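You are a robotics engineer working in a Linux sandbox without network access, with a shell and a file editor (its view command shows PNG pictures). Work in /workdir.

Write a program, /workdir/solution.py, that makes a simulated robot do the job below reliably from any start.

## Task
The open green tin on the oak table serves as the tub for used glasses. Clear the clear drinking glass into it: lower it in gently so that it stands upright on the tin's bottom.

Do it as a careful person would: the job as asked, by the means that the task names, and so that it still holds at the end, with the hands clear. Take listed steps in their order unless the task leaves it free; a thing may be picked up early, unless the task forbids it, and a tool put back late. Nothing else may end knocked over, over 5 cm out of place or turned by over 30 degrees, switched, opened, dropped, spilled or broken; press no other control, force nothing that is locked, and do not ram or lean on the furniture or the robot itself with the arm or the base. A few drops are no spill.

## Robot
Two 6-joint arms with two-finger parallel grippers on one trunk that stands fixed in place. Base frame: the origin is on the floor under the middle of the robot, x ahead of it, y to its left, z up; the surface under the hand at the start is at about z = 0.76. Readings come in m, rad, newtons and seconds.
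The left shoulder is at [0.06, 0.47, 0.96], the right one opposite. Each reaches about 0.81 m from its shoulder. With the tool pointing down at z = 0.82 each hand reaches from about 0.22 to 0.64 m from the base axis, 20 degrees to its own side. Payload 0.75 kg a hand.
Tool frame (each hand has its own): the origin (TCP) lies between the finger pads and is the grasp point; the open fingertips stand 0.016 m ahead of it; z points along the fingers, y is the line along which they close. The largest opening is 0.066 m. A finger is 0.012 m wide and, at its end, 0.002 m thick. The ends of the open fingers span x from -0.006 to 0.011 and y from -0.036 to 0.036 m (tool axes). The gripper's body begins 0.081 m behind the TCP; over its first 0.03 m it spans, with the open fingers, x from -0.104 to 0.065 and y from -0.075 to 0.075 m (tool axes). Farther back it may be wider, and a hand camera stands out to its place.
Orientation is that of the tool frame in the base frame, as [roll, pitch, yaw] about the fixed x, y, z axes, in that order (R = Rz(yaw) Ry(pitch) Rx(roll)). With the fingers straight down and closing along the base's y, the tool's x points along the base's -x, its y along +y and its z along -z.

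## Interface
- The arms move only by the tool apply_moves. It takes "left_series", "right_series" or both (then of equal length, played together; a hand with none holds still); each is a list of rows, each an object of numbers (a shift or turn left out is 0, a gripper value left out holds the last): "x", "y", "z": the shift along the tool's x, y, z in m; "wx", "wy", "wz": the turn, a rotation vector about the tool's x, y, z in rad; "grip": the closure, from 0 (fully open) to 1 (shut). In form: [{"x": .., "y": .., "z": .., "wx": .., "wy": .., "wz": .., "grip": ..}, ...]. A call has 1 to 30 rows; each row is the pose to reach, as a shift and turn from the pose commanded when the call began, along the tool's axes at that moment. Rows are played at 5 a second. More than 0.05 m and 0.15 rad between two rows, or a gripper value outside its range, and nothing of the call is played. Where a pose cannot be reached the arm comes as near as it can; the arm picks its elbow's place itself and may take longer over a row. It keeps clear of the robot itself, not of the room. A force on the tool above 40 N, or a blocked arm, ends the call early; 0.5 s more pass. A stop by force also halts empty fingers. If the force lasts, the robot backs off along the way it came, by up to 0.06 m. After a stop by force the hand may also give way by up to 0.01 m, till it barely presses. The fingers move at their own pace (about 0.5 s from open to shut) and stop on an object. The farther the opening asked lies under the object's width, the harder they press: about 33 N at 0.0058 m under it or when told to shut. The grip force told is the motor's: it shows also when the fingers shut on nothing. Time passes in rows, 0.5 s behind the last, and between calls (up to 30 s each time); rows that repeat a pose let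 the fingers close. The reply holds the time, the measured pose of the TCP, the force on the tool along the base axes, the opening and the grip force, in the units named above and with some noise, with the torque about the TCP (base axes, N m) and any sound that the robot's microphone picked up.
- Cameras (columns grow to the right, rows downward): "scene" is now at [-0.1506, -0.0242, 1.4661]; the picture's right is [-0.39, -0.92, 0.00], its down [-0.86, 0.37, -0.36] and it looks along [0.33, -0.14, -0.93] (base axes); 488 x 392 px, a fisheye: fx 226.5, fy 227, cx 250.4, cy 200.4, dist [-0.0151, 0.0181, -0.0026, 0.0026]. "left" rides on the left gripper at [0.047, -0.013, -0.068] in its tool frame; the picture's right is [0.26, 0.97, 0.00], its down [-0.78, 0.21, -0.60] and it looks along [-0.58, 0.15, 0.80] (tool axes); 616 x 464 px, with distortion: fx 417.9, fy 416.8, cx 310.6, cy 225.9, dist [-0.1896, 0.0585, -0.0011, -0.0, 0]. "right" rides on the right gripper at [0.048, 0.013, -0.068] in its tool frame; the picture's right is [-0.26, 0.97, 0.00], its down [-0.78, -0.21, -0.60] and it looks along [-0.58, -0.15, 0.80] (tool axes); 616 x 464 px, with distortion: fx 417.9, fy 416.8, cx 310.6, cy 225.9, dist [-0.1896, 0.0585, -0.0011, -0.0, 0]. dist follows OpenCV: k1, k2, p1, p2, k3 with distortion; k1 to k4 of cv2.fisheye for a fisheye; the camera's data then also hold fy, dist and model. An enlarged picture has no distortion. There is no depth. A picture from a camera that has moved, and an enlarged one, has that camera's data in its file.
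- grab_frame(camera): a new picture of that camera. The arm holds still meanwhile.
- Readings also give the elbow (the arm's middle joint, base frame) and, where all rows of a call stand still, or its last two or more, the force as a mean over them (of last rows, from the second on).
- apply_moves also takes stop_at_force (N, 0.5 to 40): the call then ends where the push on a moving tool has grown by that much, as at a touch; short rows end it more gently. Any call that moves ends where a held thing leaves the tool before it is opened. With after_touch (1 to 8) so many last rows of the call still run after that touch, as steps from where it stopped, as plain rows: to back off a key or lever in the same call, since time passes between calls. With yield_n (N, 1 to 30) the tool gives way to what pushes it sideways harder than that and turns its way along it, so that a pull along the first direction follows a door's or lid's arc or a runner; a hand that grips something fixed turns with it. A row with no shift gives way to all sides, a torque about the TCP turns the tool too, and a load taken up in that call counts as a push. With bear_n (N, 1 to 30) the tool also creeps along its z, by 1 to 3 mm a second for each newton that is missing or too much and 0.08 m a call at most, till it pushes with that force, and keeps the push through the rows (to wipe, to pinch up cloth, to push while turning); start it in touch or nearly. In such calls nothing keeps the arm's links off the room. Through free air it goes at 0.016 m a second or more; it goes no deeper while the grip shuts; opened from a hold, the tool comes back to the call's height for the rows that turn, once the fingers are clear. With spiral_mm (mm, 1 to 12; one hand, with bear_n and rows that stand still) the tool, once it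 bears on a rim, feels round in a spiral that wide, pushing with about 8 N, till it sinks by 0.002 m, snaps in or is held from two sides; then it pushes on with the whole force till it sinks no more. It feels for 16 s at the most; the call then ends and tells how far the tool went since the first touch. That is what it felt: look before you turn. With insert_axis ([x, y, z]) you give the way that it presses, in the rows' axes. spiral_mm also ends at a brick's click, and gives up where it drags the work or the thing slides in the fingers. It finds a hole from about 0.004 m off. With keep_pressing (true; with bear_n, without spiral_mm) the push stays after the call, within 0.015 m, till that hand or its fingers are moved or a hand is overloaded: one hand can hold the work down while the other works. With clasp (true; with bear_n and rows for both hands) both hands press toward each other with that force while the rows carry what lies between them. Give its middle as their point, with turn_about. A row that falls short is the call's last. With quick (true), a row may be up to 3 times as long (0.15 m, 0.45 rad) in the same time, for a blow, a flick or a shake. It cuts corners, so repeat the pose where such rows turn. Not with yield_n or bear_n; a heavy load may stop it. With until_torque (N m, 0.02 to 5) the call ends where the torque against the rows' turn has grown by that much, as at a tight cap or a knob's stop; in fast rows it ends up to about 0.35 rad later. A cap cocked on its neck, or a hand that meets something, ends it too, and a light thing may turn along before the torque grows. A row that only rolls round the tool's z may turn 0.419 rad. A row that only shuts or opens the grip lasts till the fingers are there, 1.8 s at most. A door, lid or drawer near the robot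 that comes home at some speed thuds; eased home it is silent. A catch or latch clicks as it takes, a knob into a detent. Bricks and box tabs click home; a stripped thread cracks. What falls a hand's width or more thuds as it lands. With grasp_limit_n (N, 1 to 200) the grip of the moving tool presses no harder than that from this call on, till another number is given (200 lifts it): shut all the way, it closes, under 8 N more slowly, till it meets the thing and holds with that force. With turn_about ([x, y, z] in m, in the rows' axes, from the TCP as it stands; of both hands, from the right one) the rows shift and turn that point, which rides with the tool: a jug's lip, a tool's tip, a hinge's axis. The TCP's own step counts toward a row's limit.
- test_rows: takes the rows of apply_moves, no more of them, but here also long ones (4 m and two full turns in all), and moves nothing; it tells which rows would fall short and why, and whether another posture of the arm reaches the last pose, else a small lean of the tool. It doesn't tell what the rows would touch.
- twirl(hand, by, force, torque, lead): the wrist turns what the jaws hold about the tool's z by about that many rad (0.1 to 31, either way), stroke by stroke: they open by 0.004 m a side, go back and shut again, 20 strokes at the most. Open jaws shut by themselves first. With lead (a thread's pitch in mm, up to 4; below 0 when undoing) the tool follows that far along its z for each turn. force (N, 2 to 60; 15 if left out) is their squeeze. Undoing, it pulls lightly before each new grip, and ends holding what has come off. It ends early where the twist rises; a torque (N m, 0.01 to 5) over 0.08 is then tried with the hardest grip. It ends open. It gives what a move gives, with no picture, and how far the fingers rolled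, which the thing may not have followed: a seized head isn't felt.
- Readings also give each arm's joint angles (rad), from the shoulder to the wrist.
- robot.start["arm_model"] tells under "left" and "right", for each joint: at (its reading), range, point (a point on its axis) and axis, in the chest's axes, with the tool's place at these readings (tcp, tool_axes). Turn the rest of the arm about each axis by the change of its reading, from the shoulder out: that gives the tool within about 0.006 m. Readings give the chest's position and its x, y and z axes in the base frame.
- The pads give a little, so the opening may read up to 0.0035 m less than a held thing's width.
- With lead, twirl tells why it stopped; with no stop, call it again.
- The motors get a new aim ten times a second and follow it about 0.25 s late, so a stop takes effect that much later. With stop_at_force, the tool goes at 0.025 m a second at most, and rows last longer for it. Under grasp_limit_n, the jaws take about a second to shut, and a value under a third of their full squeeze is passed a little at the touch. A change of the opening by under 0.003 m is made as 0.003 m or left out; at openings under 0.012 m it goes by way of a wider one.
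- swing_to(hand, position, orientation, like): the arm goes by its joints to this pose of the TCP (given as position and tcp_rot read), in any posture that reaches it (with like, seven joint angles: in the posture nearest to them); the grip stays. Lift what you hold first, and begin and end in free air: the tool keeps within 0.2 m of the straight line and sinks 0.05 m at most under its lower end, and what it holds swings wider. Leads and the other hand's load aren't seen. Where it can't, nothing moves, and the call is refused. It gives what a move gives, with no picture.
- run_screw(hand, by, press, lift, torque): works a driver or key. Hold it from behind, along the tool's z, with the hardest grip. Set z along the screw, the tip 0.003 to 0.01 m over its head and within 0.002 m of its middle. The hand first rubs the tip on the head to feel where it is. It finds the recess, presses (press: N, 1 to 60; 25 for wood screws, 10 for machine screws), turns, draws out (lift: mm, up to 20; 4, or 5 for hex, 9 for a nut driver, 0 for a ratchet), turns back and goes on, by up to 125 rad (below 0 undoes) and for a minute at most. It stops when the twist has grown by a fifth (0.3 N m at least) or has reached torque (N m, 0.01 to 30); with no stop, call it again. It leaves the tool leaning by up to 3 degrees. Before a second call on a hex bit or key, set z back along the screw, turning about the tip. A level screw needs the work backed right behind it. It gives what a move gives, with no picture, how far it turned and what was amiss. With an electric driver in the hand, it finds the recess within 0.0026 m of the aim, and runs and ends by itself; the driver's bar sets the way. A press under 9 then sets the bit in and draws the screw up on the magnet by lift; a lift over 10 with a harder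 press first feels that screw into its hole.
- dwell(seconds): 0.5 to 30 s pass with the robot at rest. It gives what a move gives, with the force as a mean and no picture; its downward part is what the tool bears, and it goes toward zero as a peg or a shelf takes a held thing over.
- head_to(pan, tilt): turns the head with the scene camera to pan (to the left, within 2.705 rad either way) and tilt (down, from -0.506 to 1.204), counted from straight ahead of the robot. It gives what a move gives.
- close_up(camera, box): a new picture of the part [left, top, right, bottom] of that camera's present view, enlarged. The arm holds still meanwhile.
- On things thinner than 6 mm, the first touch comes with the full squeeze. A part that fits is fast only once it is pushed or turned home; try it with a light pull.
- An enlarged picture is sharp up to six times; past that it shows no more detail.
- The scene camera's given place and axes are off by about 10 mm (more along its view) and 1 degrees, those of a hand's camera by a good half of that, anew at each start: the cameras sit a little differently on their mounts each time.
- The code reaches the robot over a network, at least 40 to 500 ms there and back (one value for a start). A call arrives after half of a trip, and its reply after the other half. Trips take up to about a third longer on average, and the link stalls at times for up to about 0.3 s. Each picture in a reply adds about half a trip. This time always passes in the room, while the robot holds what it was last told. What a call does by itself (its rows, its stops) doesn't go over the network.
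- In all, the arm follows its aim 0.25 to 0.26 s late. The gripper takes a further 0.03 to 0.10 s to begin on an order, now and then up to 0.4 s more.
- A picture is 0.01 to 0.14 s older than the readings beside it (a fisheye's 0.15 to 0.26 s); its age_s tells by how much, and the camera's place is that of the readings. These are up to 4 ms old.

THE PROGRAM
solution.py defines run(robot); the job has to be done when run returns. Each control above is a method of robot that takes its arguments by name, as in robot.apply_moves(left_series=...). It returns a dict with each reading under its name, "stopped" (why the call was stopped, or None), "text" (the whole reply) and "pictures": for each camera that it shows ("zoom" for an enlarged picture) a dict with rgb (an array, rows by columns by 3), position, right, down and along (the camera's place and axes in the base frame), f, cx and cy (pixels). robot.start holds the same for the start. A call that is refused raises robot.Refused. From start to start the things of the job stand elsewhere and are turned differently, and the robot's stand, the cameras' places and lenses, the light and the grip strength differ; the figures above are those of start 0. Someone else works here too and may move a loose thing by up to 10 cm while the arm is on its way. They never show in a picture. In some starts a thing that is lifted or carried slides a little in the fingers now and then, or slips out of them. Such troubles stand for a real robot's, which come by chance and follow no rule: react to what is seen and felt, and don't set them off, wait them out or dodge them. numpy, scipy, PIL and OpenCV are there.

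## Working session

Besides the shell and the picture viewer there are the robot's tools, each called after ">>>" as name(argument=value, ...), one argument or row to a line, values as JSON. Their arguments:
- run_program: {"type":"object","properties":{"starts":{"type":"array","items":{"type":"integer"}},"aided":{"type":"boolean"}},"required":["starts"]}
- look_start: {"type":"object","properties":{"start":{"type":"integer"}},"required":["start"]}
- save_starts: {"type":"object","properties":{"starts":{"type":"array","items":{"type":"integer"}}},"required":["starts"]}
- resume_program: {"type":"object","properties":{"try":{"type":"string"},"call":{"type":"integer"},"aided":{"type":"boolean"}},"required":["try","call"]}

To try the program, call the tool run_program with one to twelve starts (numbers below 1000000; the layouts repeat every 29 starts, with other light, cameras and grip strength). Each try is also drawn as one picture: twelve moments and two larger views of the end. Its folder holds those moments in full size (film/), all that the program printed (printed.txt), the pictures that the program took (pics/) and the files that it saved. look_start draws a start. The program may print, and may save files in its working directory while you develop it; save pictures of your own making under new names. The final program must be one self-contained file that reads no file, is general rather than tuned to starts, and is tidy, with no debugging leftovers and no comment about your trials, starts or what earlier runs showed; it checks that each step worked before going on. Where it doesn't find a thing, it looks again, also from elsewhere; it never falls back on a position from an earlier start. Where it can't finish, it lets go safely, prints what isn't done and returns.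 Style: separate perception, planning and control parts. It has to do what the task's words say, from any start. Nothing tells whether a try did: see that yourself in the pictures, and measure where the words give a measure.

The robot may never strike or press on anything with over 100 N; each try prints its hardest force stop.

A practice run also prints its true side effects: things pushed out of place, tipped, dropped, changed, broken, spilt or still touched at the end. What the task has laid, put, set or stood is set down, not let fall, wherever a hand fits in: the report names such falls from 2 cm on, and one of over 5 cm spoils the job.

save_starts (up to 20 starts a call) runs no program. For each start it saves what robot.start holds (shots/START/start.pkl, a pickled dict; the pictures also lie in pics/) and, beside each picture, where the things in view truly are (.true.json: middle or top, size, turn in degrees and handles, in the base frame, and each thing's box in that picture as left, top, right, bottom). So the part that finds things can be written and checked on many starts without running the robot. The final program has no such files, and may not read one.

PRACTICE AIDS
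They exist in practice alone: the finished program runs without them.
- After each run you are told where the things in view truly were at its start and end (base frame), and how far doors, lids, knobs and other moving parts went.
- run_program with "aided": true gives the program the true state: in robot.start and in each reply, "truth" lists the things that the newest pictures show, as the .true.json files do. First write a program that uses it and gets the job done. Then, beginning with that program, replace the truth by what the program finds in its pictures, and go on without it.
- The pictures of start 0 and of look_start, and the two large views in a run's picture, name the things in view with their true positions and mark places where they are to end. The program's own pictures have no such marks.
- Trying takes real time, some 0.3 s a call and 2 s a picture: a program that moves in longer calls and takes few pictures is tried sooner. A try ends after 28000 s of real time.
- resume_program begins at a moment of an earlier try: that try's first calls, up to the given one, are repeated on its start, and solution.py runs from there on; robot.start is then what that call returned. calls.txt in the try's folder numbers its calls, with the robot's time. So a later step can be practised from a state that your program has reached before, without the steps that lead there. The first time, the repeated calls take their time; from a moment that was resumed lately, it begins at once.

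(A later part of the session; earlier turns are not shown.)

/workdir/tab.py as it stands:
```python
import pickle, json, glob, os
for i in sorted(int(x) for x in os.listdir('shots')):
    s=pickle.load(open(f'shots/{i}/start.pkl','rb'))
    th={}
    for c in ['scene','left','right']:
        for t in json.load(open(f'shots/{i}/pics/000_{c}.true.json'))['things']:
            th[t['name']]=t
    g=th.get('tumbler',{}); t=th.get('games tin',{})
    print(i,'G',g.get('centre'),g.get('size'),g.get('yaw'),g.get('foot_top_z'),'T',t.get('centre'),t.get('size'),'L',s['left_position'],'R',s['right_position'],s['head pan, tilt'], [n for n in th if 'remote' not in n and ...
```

View /workdir/view/m0.png

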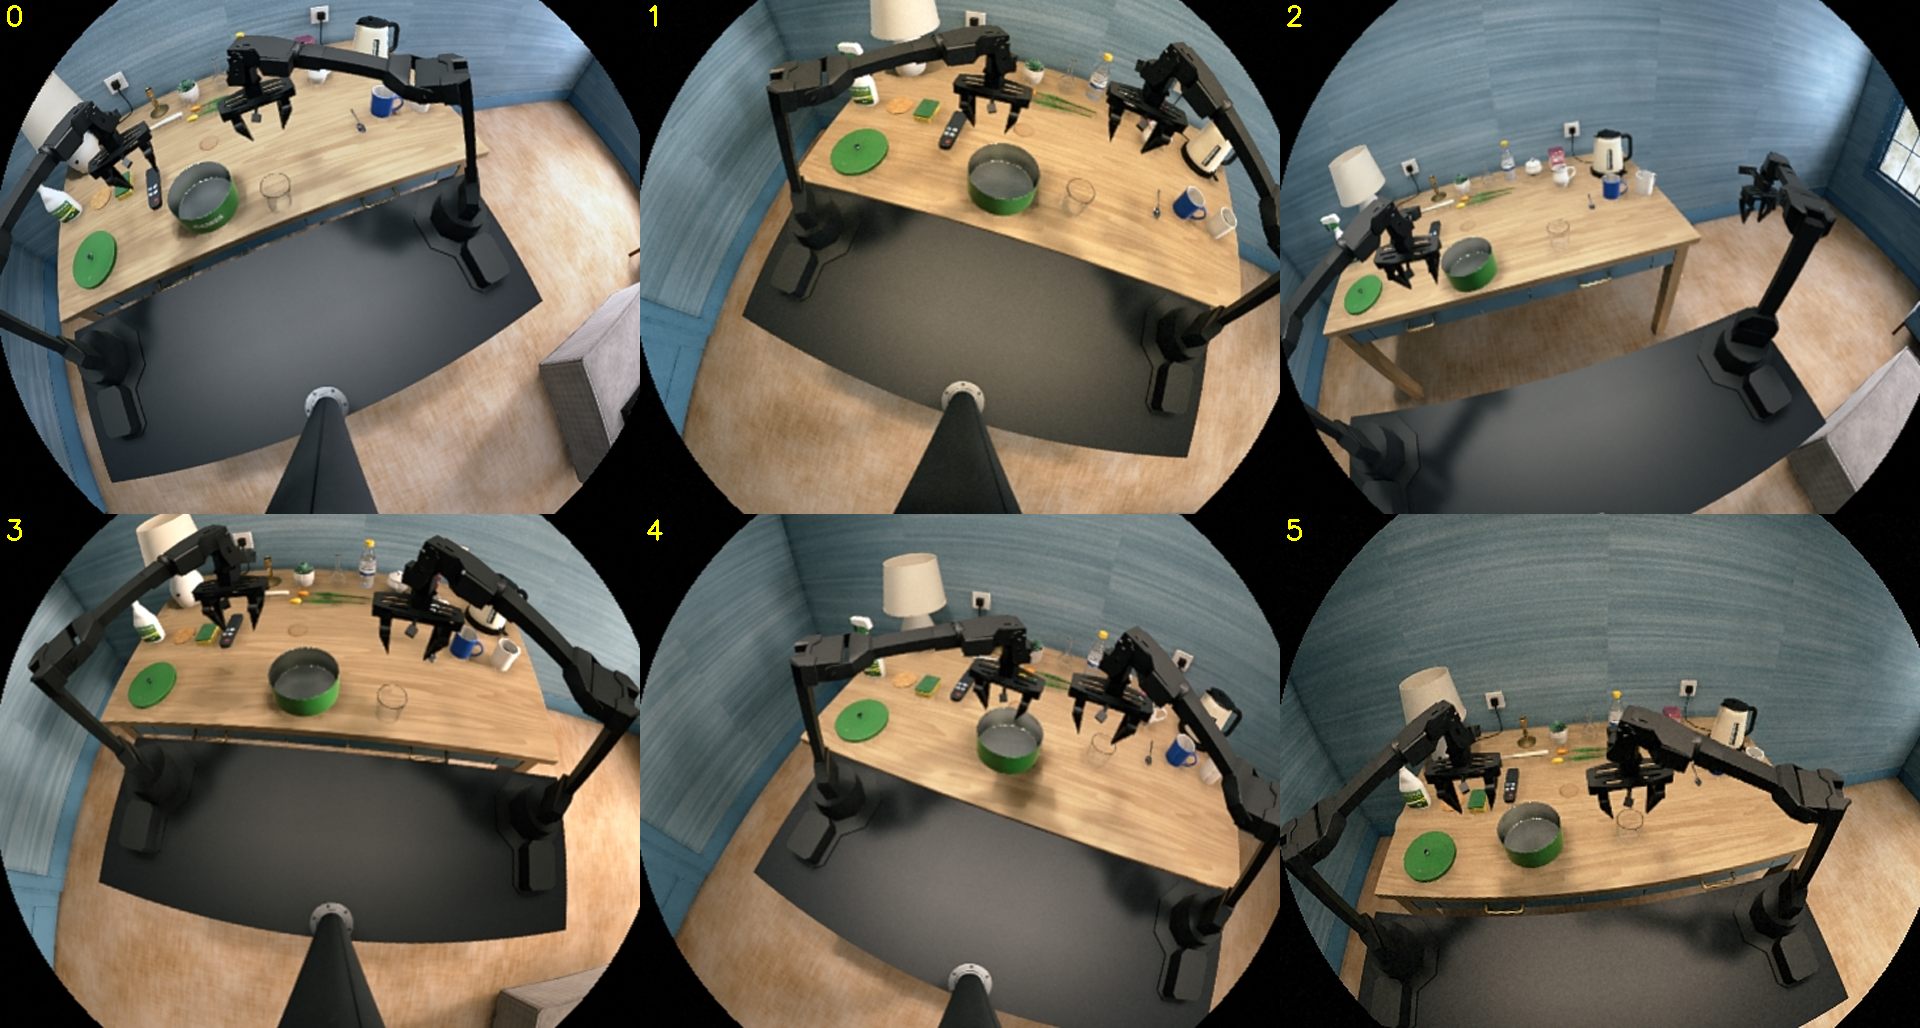

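View /workdir/view/m12.png

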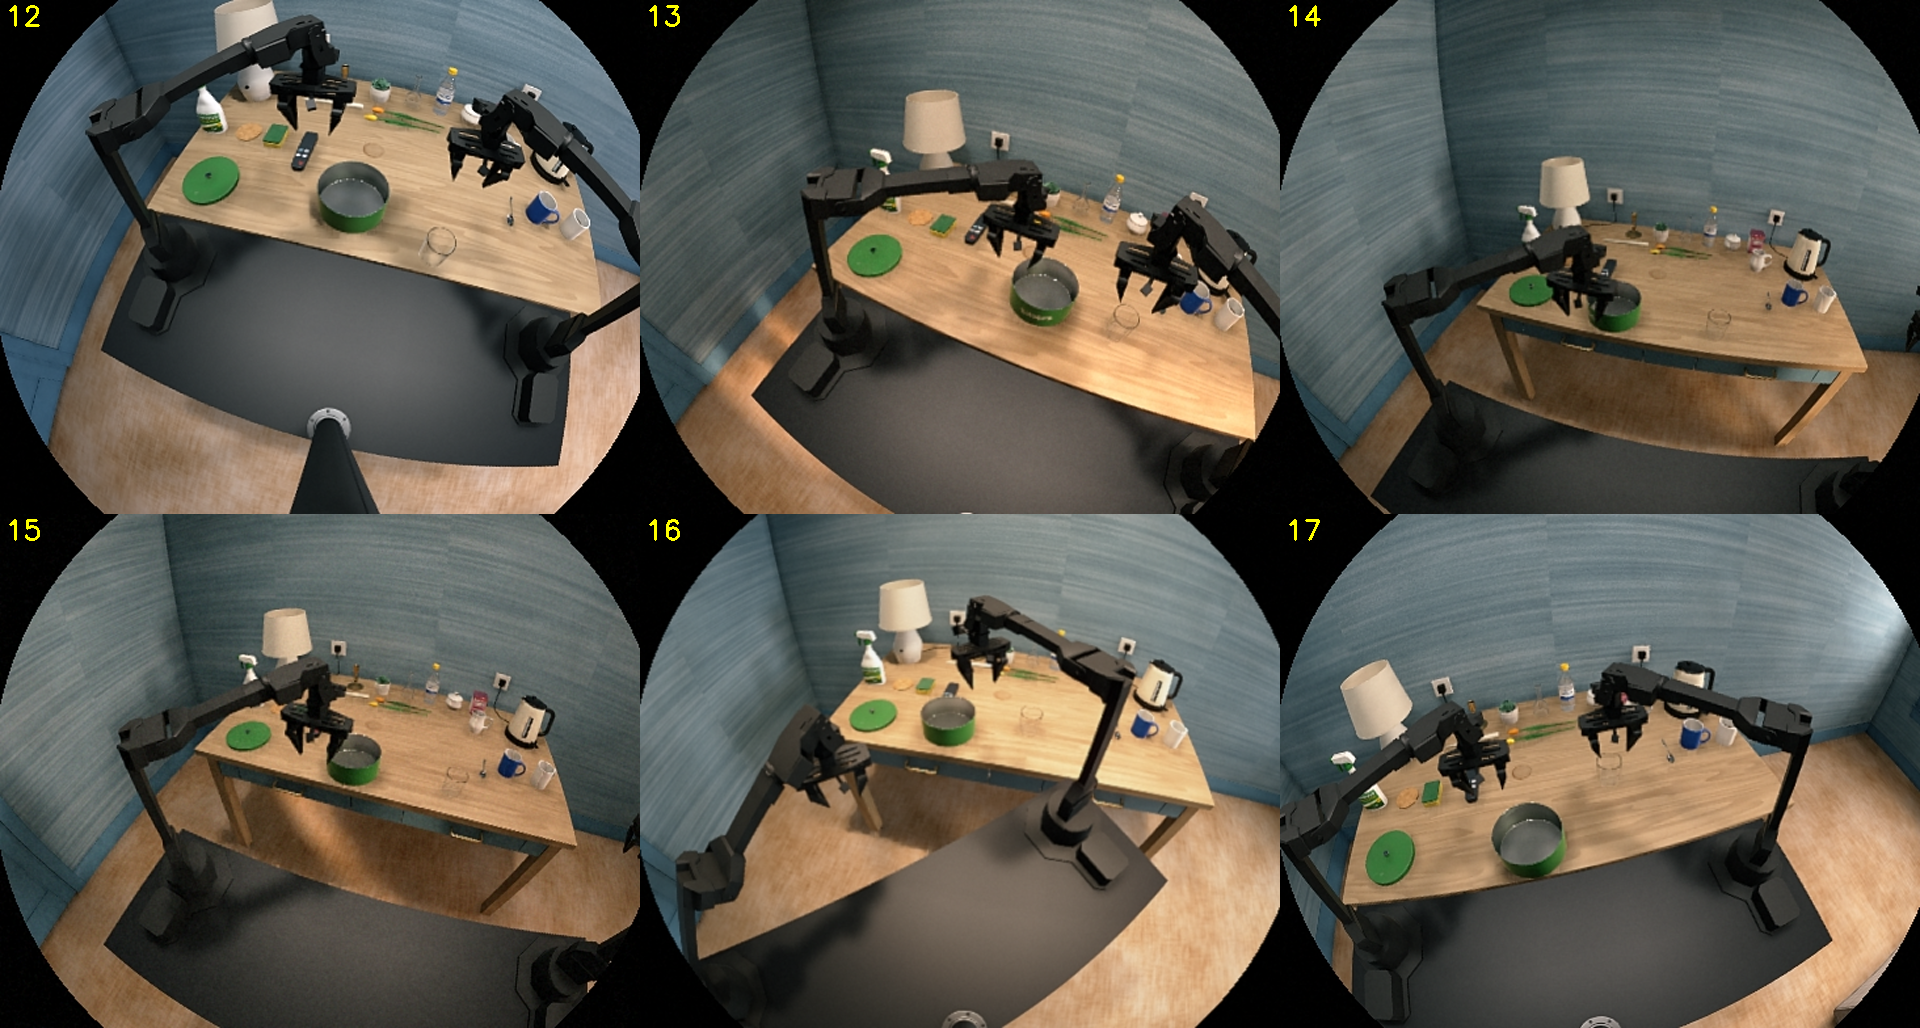

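View /workdir/view/m24.png

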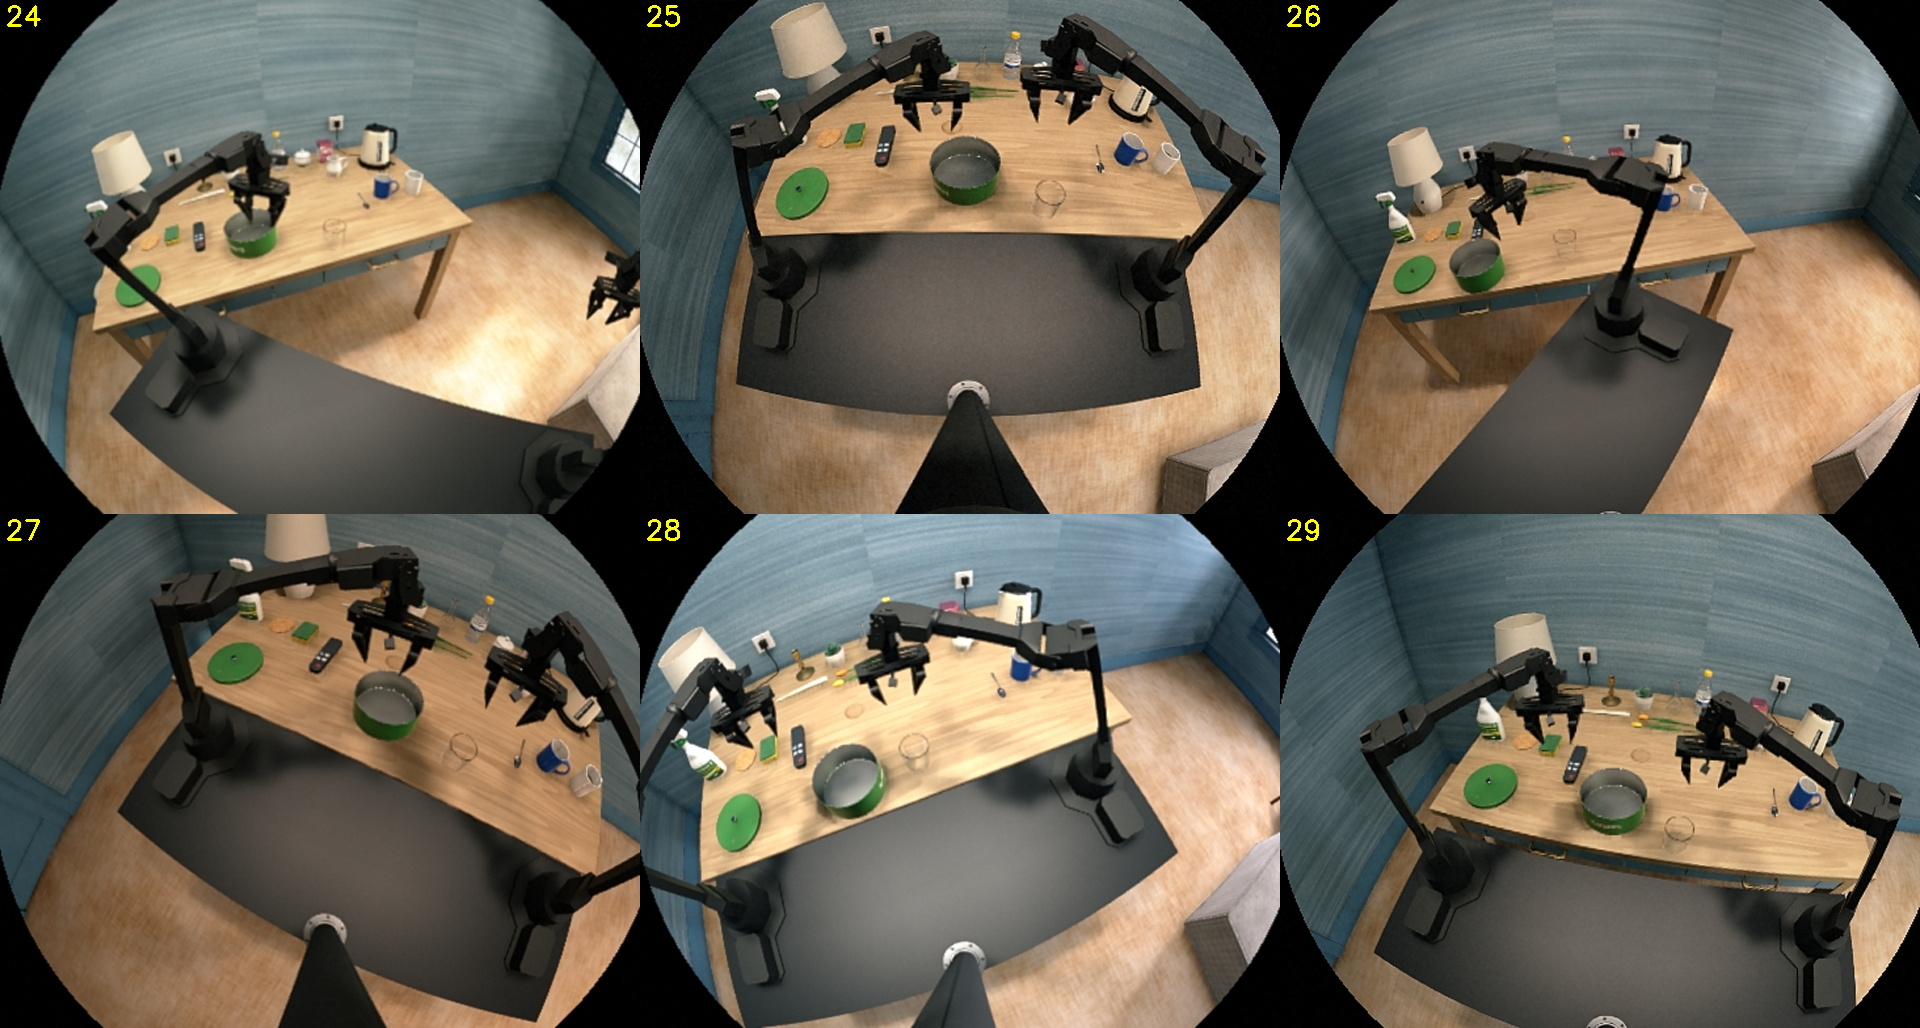

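```bash
cd /workdir; cat > solution.py <<'E'
import numpy as np, time
from scipy.spatial.transform import Rotation as Ro
def show(tag,r):
    print('==',tag,[k for k in r if k not in('text',)], list(r.get('pictures',{}).keys()))
    print(r['text'])
def run(robot):
    print(dir(robot))
    s=robot.start
    print(s.keys())
    print(s.get('truth'))
    r=robot.close_up(camera='scene',box=[180,120,250,176]); show('zoom',r)
    print({k:v for k,v in r['pictures']['zoom'].items() if k!='rgb'}, r['pictures']['zoom']['rgb'].shape)
    r=robot.head_to(pan=0.0,tilt=0.9); show('head',r)
    r=robot.apply_moves(right_series=[{'x':0.02},{'x':0.04},{'x':0.06},{'x':0.08},{'x':0.1}]); show('move',r)
    r=robot.test_rows(right_series=[{'x':-0.2},{'x':-0.4},{'x':-0.6}]); show('test',r)
    r=robot.grab_frame(camera='right'); show('grab',r)
    r=robot.swing_to(hand='right',position=[0.27,-0.19,0.93],orientation=[np.pi,0.0,np.pi+0.9]); show('swing',r)
    r=robot.grab_frame(camera='right'); show('grab',r)
    r=robot.close_up(camera='right',box=[100,50,500,350]); show('zoom',r)
    print({k:v for k,v in r['pictures']['zoom'].items() if k!='rgb'}, r['pictures']['zoom']['rgb'].shape)
    r=robot.dwell(seconds=1.0); show('dwell',r)
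    r=robot.apply_moves(right_series=[{'grip':1.0}]); show('shut',r)
    r=robot.close_up(camera='scene',box=[230,120,350,230]); show('zoom',r)
E
```

```text
(no output)
```

>>> run_program(
  starts=[0],
  aided=true,
)

```text
start 0: the program ran to its end; ended at 13 s after 11 calls; force stops 0; side effects: none; picture: runs/003_start0/film.png
truly, at the start (base frame, m): tumbler middle [0.324, -0.087, 0.806], turned 30.0 degrees; games tin middle [0.419, 0.112, 0.802], turned -92.0 degrees; remote power key middle [0.506, 0.272, 0.784], slid to -0.0 (shut 0.0, open 0.002); remote louder key middle [0.54, 0.27, 0.784], slid to -0.0 (shut 0.0, open 0.002); remote channel key middle [0.54, 0.29, 0.784], slid to -0.0 (shut 0.0, open 0.002); remote quieter key middle [0.564, 0.27, 0.784], slid to -0.0 (shut 0.0, open 0.002); remote mute key middle [0.564, 0.29, 0.784], slid to -0.0 (shut 0.0, open 0.002); television remote middle [0.575, 0.28, 0.772], turned 180.0 degrees; left table drawer middle [0.46, 0.3, 0.65], slid to 0.0 (shut 0.0, open 0.33); sponge middle [0.65, 0.4, 0.776]; lid middle [0.42, 0.55, 0.777], turned 90.0 degrees
truly, at the end (base frame, m): tumbler middle [0.324, -0.087, 0.806], turned 30.0 degrees; games tin middle [0.419, 0.112, 0.802], turned -92.0 degrees; remote power key middle [0.506, 0.272, 0.784], slid to -0.0 (shut 0.0, open 0.002); remote louder key middle [0.54, 0.27, 0.784], slid to -0.0 (shut 0.0, open 0.002); remote channel key middle [0.54, 0.29, 0.784], slid to -0.0 (shut 0.0, open 0.002); remote quieter key middle [0.564, 0.27, 0.784], slid to -0.0 (shut 0.0, open 0.002); remote mute key middle [0.564, 0.29, 0.784], slid to -0.0 (shut 0.0, open 0.002); television remote middle [0.575, 0.28, 0.772],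 turned 180.0 degrees; teaspoon middle [0.546, -0.44, 0.767], turned 170.0 degrees; right table drawer middle [0.46, -0.4, 0.65], slid to 0.0 (shut 0.0, open 0.33); left table drawer middle [0.46, 0.3, 0.65], slid to 0.0 (shut 0.0, open 0.33); sponge middle [0.65, 0.4, 0.776]; lid middle [0.42, 0.55, 0.777], turned 90.0 degrees
truly, parts that move: remote power key slides from 0 (shut) to 2 (open) mm: -0 at the start, -0 to -0 on the way, -0 at the end; remote louder key slides from 0 (shut) to 2 (open) mm: -0 at the start, -0 to -0 on the way, -0 at the end; remote channel key slides from 0 (shut) to 2 (open) mm: -0 at the start, -0 to -0 on the way, -0 at the end; remote quieter key slides from 0 (shut) to 2 (open) mm: -0 at the start, -0 to -0 on the way, -0 at the end; remote mute key slides from 0 (shut) to 2 (open) mm: -0 at the start, -0 to -0 on the way, -0 at the end; left table drawer slides from 0 (shut) to 330 (open) mm: 0 at the start, 0 to 0 on the way, 0 at the end; right table drawer slides from 0 (shut) to 330 (open) mm: 0 at the start, 0 to 0 on the way, 0 at the end
ment', 'right_finger_gap', 'right_grip_force', 'right_joint angles', 'right_elbow', 'chest position', 'chest axes', 'head pan, tilt', 'truth', 'pictures'] []
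time_s: 10.2
left_position: [0.3681, 0.1991, 1.031]
left_tcp_rot: [3.133, -0.01, 3.14]
left_contact_force: [-0.3, 0.5, 0.3]
left_mean force: [-0.23, -0.37, -0.4]
left_moment: [0.01, -0.12, -0.01]
left_finger_gap: 0.066
left_grip_force: 0.0
left_joint angles: [0.721, 0.183, 0.0, 1.433, 0.0, 1.539, 0.719]
left_elbow: [0.1451, 0.3951, 1.2441]
right_position: [0.269, -0.191, 0.9194]
right_tcp_rot: [3.142, -0.033, -2.245]
right_contact_force: [6.8, 11.5, -0.2]
right_mean force: [7.73, 11.44, -0.41]
right_moment: [-0.29, 0.1, -0.01]
right_finger_gap: 0.066
right_grip_force: 0.1
right_joint angles: [0.927, 0.093, 0.0, 1.943, 0.002, 1.141, 0.028]
right_elbow: [0.1119, -0.4, 1.2531]
chest position: [0.0001, -0.0001, 0.9601]
chest axes: [[1.0, 0.0, 0.0], [0.0, 1.0, 0.0], [0.0, 0.0, 1.0]]
head pan, tilt: [0.002, 0.902]
== shut ['stopped', 'time_s', 'left_position', 'left_tcp_rot', 'left_contact_force', 'left_mean force', 'left_moment', 'left_finger_gap', 'left_grip_force', 'left_joint angles', 'left_elbow', 'right_position', 'right_tcp_rot', 'right_contact_force', 'right_mean force', 'right_moment', 'right_finger_gap', 'right_grip_force', 'right_joint angles', 'right_elbow', "right joints allow a turn about the tool's z of", 'chest position', 'chest axes', 'head pan, tilt', 'truth', 'pictures'] []
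time_s: 11.7
left_position: [0.3681, 0.1991, 1.031]
left_tcp_rot: [3.133, -0.01, -3.142]
left_contact_force: [0.7, -0.1, -0.7]
left_mean force: [-0.13, -0.3, -0.38]
left_moment: [-0.02, -0.09, 0.02]
left_finger_gap: 0.066
left_grip_force: 0.1
left_joint angles: [0.721, 0.183, 0.0, 1.433, 0.0, 1.539, 0.719]
left_elbow: [0.1451, 0.3951, 1.2441]
right_position: [0.2689, -0.1912, 0.9195]
right_tcp_rot: [3.142, -0.033, -2.245]
right_contact_force: [5.5, 7.2, -2.3]
right_mean force: [5.69, 7.98, -2.54]
right_moment: [0.01, -0.11, 0.02]
right_finger_gap: 0.0
right_grip_force: 26.1
right_joint angles: [0.927, 0.093, 0.0, 1.943, 0.002, 1.141, 0.028]
right_elbow: [0.1122, -0.401, 1.2529]
right joints allow a turn about the tool's z of: [2.967, -2.967]
chest position: [0.0001, -0.0001, 0.9601]
chest axes: [[1.0, 0.0, 0.0], [0.0, 1.0, 0.0], [0.0, 0.0, 1.0]]
head pan, tilt: [0.002, 0.902]
== zoom ['stopped', '3.65 times; it has an f, cx and cy of its own', 'truth', 'pictures'] ['zoom']
3.65 times; it has an f, cx and cy of its own
```

```bash
cd /workdir; ls -R runs/003_start0; cat runs/003_start0/calls.txt; grep -v -E '^(left_|chest|head)' runs/003_start0/printed.txt | cut -c1-700 | head -120
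```

```text
runs/003_start0:
calls.txt
film
film.png
pics
printed.txt
solution.py

runs/003_start0/film:
00_0s.png
01_0s.png
02_7s.png
03_7s.png
04_7s.png
05_7s.png
06_12s.png
07_12s.png
08_12s.png
09_12s.png
10_13s.png
11_13s.png

runs/003_start0/pics:
000_left.json
000_left.png
000_right.json
000_right.png
000_scene.json
000_scene.png
001_zoom.json
001_zoom.png
005_right.json
005_right.png
008_right.json
008_right.png
009_zoom.json
009_zoom.png
012_zoom.json
012_zoom.png
1 0.2 s close_up
2 2.1 s head_to
3 4.1 s apply_moves
4 4.5 s test_rows
5 4.9 s grab_frame
6 7.0 s swing_to
7 7.5 s grab_frame
8 8.1 s close_up
9 10.2 s dwell
10 11.7 s apply_moves
11 12.2 s close_up
['Refused', '__class__', '__delattr__', '__dict__', '__dir__', '__doc__', '__eq__', '__firstlineno__', '__format__', '__ge__', '__getattr__', '__getattribute__', '__getstate__', '__gt__', '__hash__', '__init__', '__init_subclass__', '__le__', '__lt__', '__module__', '__ne__', '__new__', '__reduce__', '__reduce_ex__', '__repr__', '__setattr__', '__sizeof__', '__static_attributes__', '__str__', '__subclasshook__', '__weakref__', '_answer', '_n', 'start']
dict_keys(['stopped', 'text', 'time_s', 'left_position', 'left_tcp_rot', 'left_contact_force', 'left_moment', 'left_finger_gap', 'left_grip_force', 'left_joint angles', 'left_elbow', 'right_position', 'right_tcp_rot', 'right_contact_force', 'right_moment', 'right_finger_gap', 'right_grip_force', 'right_joint angles', 'right_elbow', 'chest position', 'chest axes', 'head pan, tilt', 'truth', 'pictures', 'arm_model'])
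[{'name': 'tumbler', 'centre': [0.324, -0.087, 0.806], 'size': [0.08, 0.078, 0.092], 'yaw': 30.0, 'tilt': 0, 'foot_top_z': [0.76, 0.852]}, {'name': 'games tin', 'centre': [0.419, 0.112, 0.802], 'size': [0.196, 0.196, 0.085], 'yaw': -92.0, 'tilt': 0, 'foot_top_z': [0.76, 0.845]}, {'name': 'remote power key', 'centre': [0.506, 0.272, 0.784], 'handles': [[0.506, 0.272, 0.786]], 'moves': 'slides', 'axis': [0.0, 0.0, -1.0], 'now': -0.0, 'shut_open': [0.0, 0.002]}, {'name': 'remote louder key', 'centre': [0.54, 0.27, 0.784], 'handles': [[0.54, 0.27, 0.786]], 'moves': 'slides', 'axis': [0.0, 0.0, -1.0], 'now': -0.0, 'shut_open': [0.0, 0.002]}, {'name': 'remote channel key', 'centre': [0.54, 0.29, 0
== zoom ['stopped', '6.42 times; it has an f, cx and cy of its own', 'truth', 'pictures'] ['zoom']
6.42 times; it has an f, cx and cy of its own
{'position': array([-0.1506, -0.0242,  1.4661]), 'right': array([-0.3937, -0.9192,  0.    ]), 'down': array([-0.8568,  0.3669, -0.3624]), 'along': array([ 0.3331, -0.1427, -0.932 ]), 'f': 1455.1, 'cx': 490.3, 'cy': 601.5, 'age_s': 0.182} (488, 488, 3)
== head ['stopped', 'time_s', 'left_position', 'left_tcp_rot', 'left_contact_force', 'left_moment', 'left_finger_gap', 'left_grip_force', 'left_joint angles', 'left_elbow', 'right_position', 'right_tcp_rot', 'right_contact_force', 'right_moment', 'right_finger_gap', 'right_grip_force', 'right_joint angles', 'right_elbow', 'chest position', 'chest axes', 'head pan, tilt', 'truth', 'pictures'] []
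time_s: 2.1
right_position: [0.3402, -0.0964, 1.0295]
right_tcp_rot: [-3.13, -0.011, -3.14]
right_contact_force: [-5.5, -8.5, -5.1]
right_moment: [0.29, -0.23, -0.04]
right_finger_gap: 0.066
right_grip_force: 0.1
right_joint angles: [0.927, 0.394, 0.0, 1.124, 0.002, 1.637, 0.925]
right_elbow: [0.1621, -0.3339, 1.214]
== move ['stopped', 'time_s', 'left_position', 'left_tcp_rot', 'left_contact_force', 'left_moment', 'left_finger_gap', 'left_grip_force', 'left_joint angles', 'left_elbow', 'right_position', 'right_tcp_rot', 'right_contact_force', 'right_moment', 'right_finger_gap', 'right_grip_force', 'right_joint angles', 'right_elbow', "right joints allow a turn about the tool's z of", 'chest position', 'chest axes', 'head pan, tilt', 'truth', 'pictures'] []
time_s: 4.1
right_position: [0.2418, -0.0951, 1.0251]
right_tcp_rot: [-3.114, -0.016, 3.141]
right_contact_force: [9.7, 16.5, 6.8]
right_moment: [-0.27, 0.13, 0.05]
right_finger_gap: 0.066
right_grip_force: 0.0
right_joint angles: [1.119, 0.22, 0.0, 1.401, 0.002, 1.553, 1.117]
right_elbow: [0.114, -0.359, 1.24]
right joints allow a turn about the tool's z of: [1.92, -4.189]
== test ['stopped', 'right hand would fall short', 'truth', 'pictures'] []
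right hand would fall short: row 2, 3 (row 2: the arm is stretched; short by 0.191 m and 0.0 rad; no clear posture reaches the last pose from here)
== grab ['stopped', 'taken', 'truth', 'pictures'] ['right']
taken
== swing ['stopped', 'time_s', 'left_position', 'left_tcp_rot', 'left_contact_force', 'left_moment', 'left_finger_gap', 'left_grip_force', 'left_joint angles', 'left_elbow', 'right_position', 'right_tcp_rot', 'right_contact_force', 'right_moment', 'right_finger_gap', 'right_grip_force', 'right_joint angles', 'right_elbow', 'chest position', 'chest axes', 'head pan, tilt', 'truth', 'pictures'] []
time_s: 7.0
right_position: [0.2693, -0.1905, 0.9197]
right_tcp_rot: [-3.142, -0.035, -2.244]
right_contact_force: [8.3, 12.8, 0.1]
right_moment: [-0.32, 0.12, 0.02]
right_finger_gap: 0.066
right_grip_force: 0.0
right_joint angles: [0.927, 0.094, 0.0, 1.937, 0.002, 1.145, 0.03]
right_elbow: [0.1129, -0.4001, 1.253]
== grab ['stopped', 'taken', 'truth', 'pictures'] ['right']
taken
== zoom ['stopped', '1.42 times; it has an f, cx and cy of its own', 'truth', 'pictures'] ['zoom']
1.42 times; it has an f, cx and cy of its own
{'position': array([ 0.2304, -0.218 ,  0.9885]), 'right': array([-0.5945,  0.804 , -0.0081]), 'down': array([0.6583, 0.4925, 0.5692]), 'along': array([ 0.4617,  0.3331, -0.8221]), 'f': 594.1, 'cx': 325.7, 'cy': 272.2, 'age_s': 0.099} (462, 616, 3)
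== dwell ['stopped', 'time_s', 'left_position', 'left_tcp_rot', 'left_contact_force', 'left_mean force', 'left_moment', 'left_finger_gap', 'left_grip_force', 'left_joint angles', 'left_elbow', 'right_position', 'right_tcp_rot', 'right_contact_force', 'right_mean force', 'right_moment', 'right_finger_gap', 'right_grip_force', 'right_joint angles', 'right_elbow', 'chest position', 'chest axes', 'head pan, tilt', 'truth', 'pictures'] []
time_s: 10.2
right_position: [0.269, -0.191, 0.9194]
right_tcp_rot: [3.142, -0.033, -2.245]
right_contact_force: [6.8, 11.5, -0.2]
right_mean force: [7.73, 11.44, -0.41]
right_moment: [-0.29, 0.1, -0.01]
right_finger_gap: 0.066
right_grip_force: 0.1
right_joint angles: [0.927, 0.093, 0.0, 1.943, 0.002, 1.141, 0.028]
right_elbow: [0.1119, -0.4, 1.2531]
== shut ['stopped', 'time_s', 'left_position', 'left_tcp_rot', 'left_contact_force', 'left_mean force', 'left_moment', 'left_finger_gap', 'left_grip_force', 'left_joint angles', 'left_elbow', 'right_position', 'right_tcp_rot', 'right_contact_force', 'right_mean force', 'right_moment', 'right_finger_gap', 'right_grip_force', 'right_joint angles', 'right_elbow', "right joints allow a turn about the tool's z of", 'chest position', 'chest axes', 'head pan, tilt', 'truth', 'pictures'] []
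time_s: 11.7
right_position: [0.2689, -0.1912, 0.9195]
right_tcp_rot: [3.142, -0.033, -2.245]
right_contact_force: [5.5, 7.2, -2.3]
right_mean force: [5.69, 7.98, -2.54]
right_moment: [0.01, -0.11, 0.02]
right_finger_gap: 0.0
right_grip_force: 26.1
right_joint angles: [0.927, 0.093, 0.0, 1.943, 0.002, 1.141, 0.028]
right_elbow: [0.1122, -0.401, 1.2529]
right joints allow a turn about the tool's z of: [2.967, -2.967]
== zoom ['stopped', '3.65 times; it has an f, cx and cy of its own', 'truth', 'pictures'] ['zoom']
3.65 times; it has an f, cx and cy of its own
```

```bash
cd /workdir; python3 -c "
import cv2,numpy as np
d='runs/003_start0/pics/'
ims=[cv2.imread(d+n) for n in ['001_zoom.png','005_right.png','008_right.png','009_zoom.png','012_zoom.png']]
ims=[cv2.copyMakeBorder(i,0,490-i.shape[0],0,616-i.shape[1],0) for i in ims]+[np.zeros((490,616,3),np.uint8)]
cv2.imwrite('view/a.png',np.vstack([np.hstack(ims[:3]),np.hstack(ims[3:])]))
"
```

```text
(no output)
```

View /workdir/view/a.png

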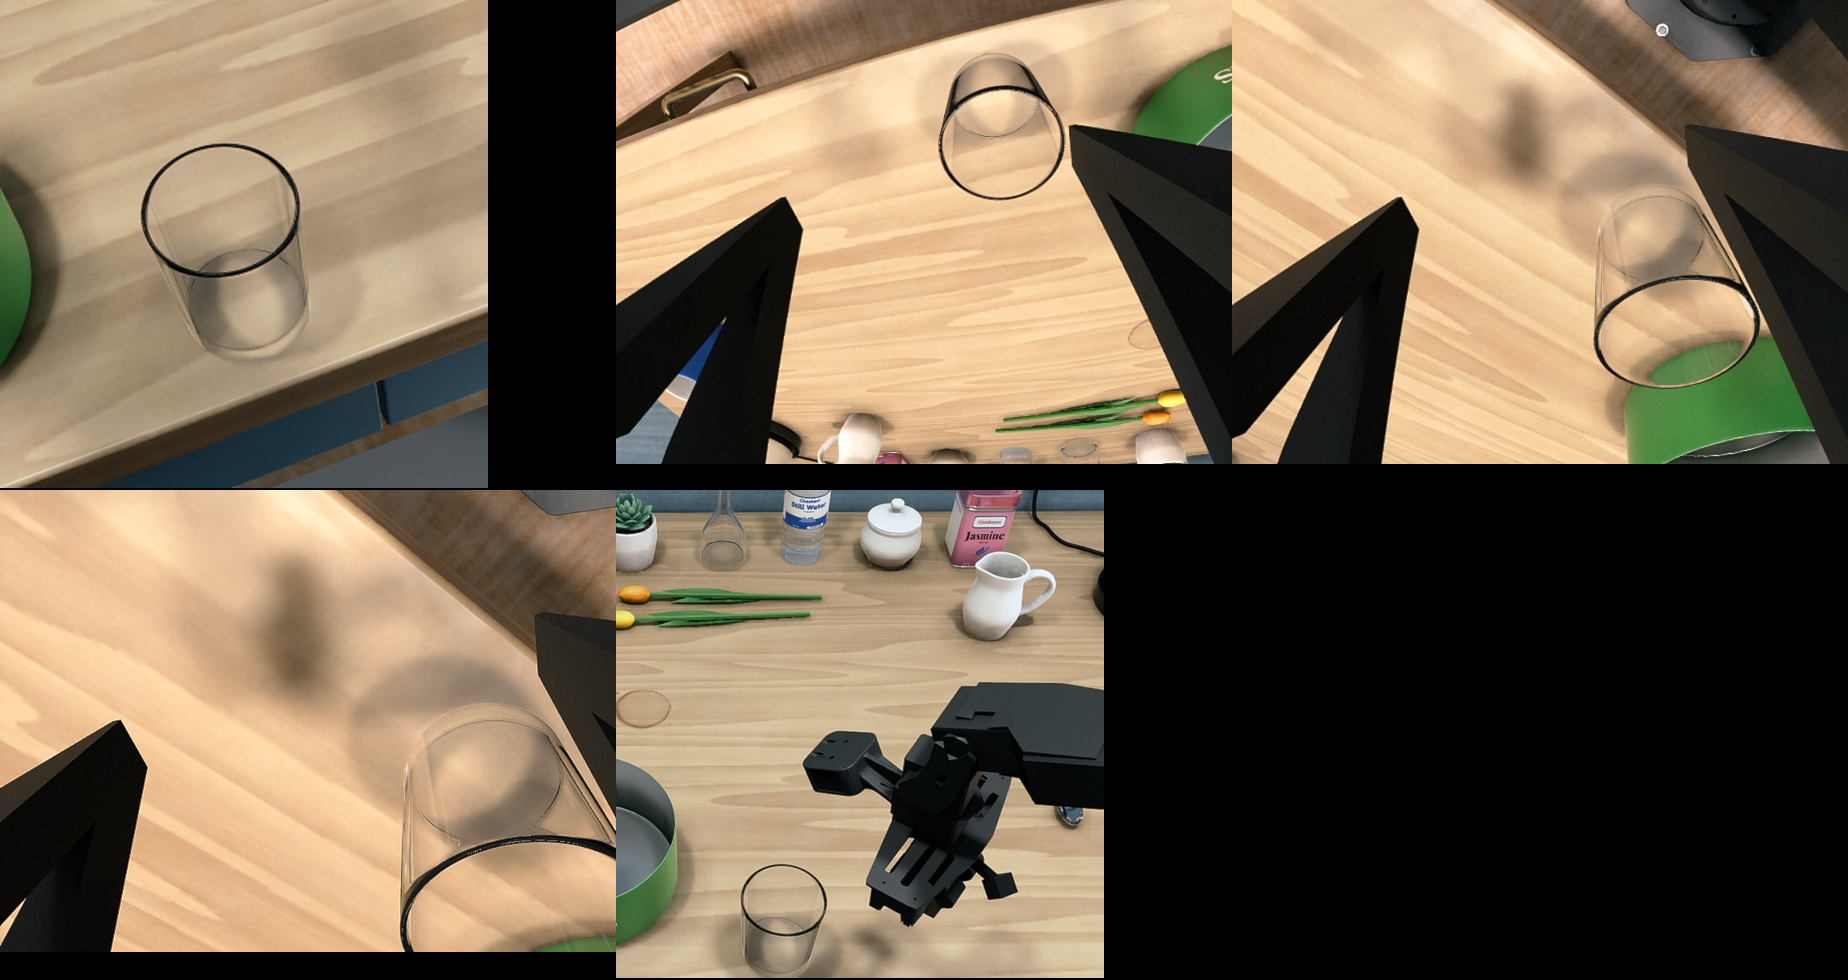

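View /workdir/runs/003_start0/film.png

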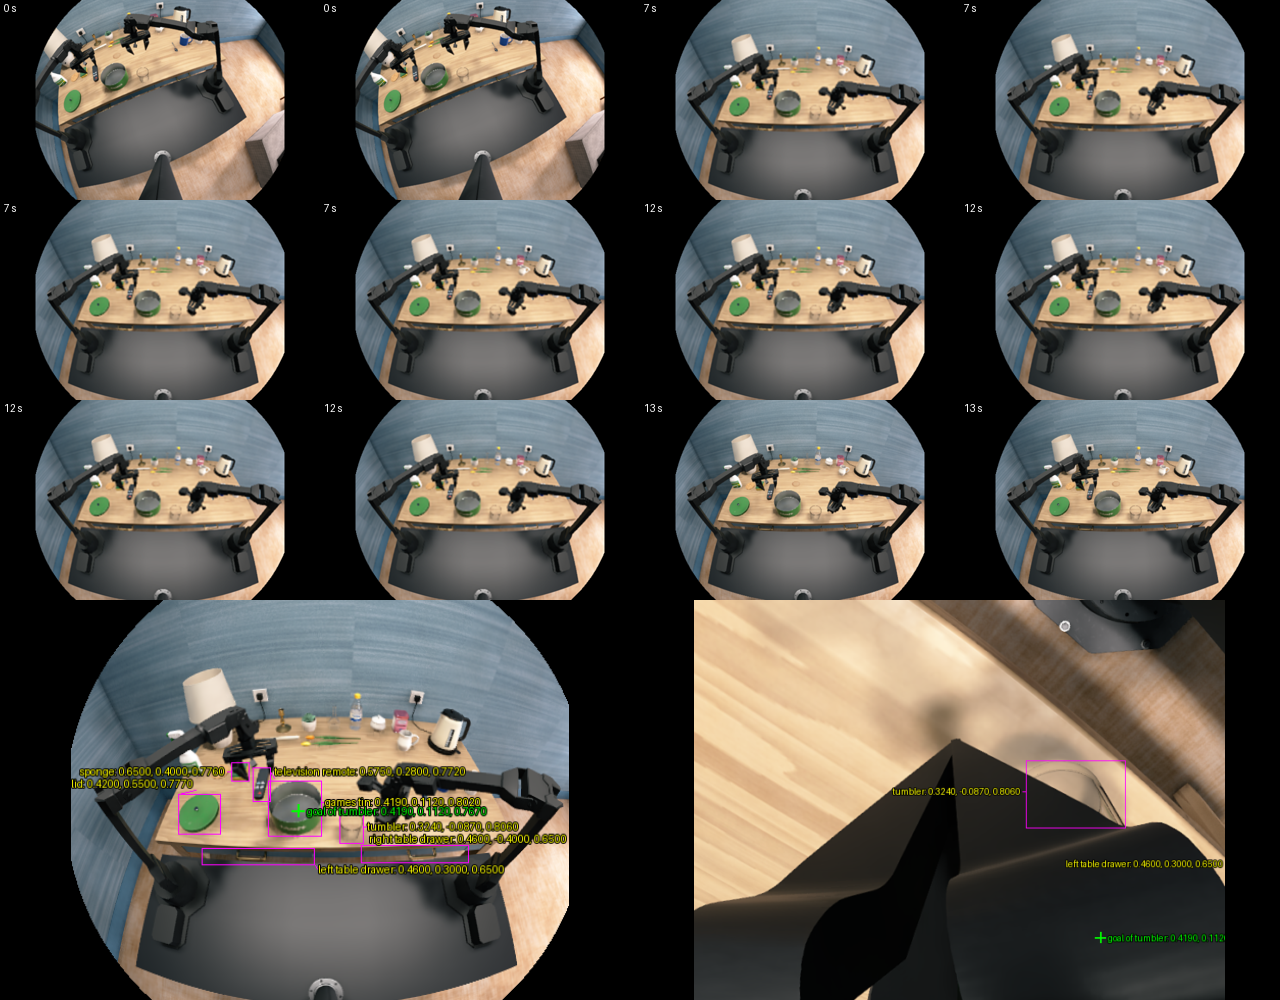

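```bash
cd /workdir
cat > kin.py <<'E'
import numpy as np, pickle
s=pickle.load(open('shots/0/start.pkl','rb'))
for h in ('left','right'):
    m=s['arm_model'][h]; P=np.array(m['point']); t=np.array(m['tcp'])
    print(h,np.linalg.norm(P[3]-P[1]),np.linalg.norm(P[5]-P[3]),np.linalg.norm(t-P[5]),np.linalg.norm(P[5]-P[1]))
    a=P[3]-P[1]; b=P[5]-P[3]
    ang=np.arccos(a@b/np.linalg.norm(a)/np.linalg.norm(b)); print('bend',ang,'joint',m['at'][3])
import json,os
for i in range(29):
    th={}
    for c in ['scene','left','right']:
        for t in json.load(open(f'shots/{i}/pics/000_{c}.true.json'))['things']: th[t['name']]=t
    g=np.array(th['tumbler']['centre'][:2]);t=np.array(th['games tin']['centre'][:2])
    L=np.array([.06,.47]);R=np.array([.06,-.47])
    print(i,'R: g %.3f t %.3f  L: g %.3f t %.3f  g-t %.3f'%tuple(np.linalg.norm(v) for v in(g-R,t-R,g-L,t-L,g-t)))
E
python3 kin.py
```

```text
left 0.30588368704460195 0.29994827887487535 0.19981811729670565 0.4937050333954476
bend 1.2364760746764532 joint 1.43239
right 0.30585805531324495 0.3000008333321759 0.19982314680737062 0.5418563001386991
bend 0.9276398705992045 joint 1.12382
0 R: g 0.465 t 0.684  L: g 0.616 t 0.507  g-t 0.221
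1 R: g 0.452 t 0.623  L: g 0.684 t 0.501  g-t 0.213
2 R: g 0.717 t 0.907  L: g 0.899 t 0.683  g-t 0.346
3 R: g 0.465 t 0.703  L: g 0.637 t 0.479  g-t 0.251
4 R: g 0.554 t 0.719  L: g 0.752 t 0.503  g-t 0.285
5 R: g 0.488 t 0.726  L: g 0.741 t 0.520  g-t 0.303
6 R: g 0.567 t 0.593  L: g 0.780 t 0.518  g-t 0.263
7 R: g 0.441 t 0.645  L: g 0.761 t 0.495  g-t 0.298
8 R: g 0.544 t 0.656  L: g 0.744 t 0.527  g-t 0.230
9 R: g 0.534 t 0.736  L: g 0.680 t 0.512  g-t 0.244
10 R: g 0.399 t 0.669  L: g 0.664 t 0.526  g-t 0.272
11 R: g 0.540 t 0.632  L: g 0.684 t 0.464  g-t 0.221
12 R: g 0.372 t 0.640  L: g 0.671 t 0.501  g-t 0.271
13 R: g 0.469 t 0.670  L: g 0.741 t 0.554  g-t 0.252
14 R: g 0.680 t 0.940  L: g 0.854 t 0.664  g-t 0.378
15 R: g 0.693 t 0.931  L: g 0.874 t 0.668  g-t 0.374
16 R: g 0.453 t 0.562  L: g 1.227 t 1.074  g-t 0.297
17 R: g 0.511 t 0.588  L: g 0.827 t 0.486  g-t 0.341
18 R: g 0.474 t 0.675  L: g 0.731 t 0.462  g-t 0.299
19 R: g 0.475 t 0.739  L: g 0.678 t 0.522  g-t 0.282
20 R: g 0.452 t 0.666  L: g 0.699 t 0.522  g-t 0.245
21 R: g 0.512 t 0.621  L: g 0.682 t 0.512  g-t 0.180
22 R: g 0.534 t 0.686  L: g 0.653 t 0.442  g-t 0.229
23 R: g 0.385 t 0.620  L: g 0.691 t 0.499  g-t 0.253
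24 R: g 1.000 t 1.211  L: g 0.595 t 0.511  g-t 0.313
25 R: g 0.348 t 0.589  L: g 0.721 t 0.570  g-t 0.248
26 R: g 0.380 t 0.556  L: g 1.174 t 1.035  g-t 0.334
27 R: g 0.449 t 0.677  L: g 0.657 t 0.492  g-t 0.244
28 R: g 0.470 t 0.648  L: g 0.614 t 0.441  g-t 0.203
```

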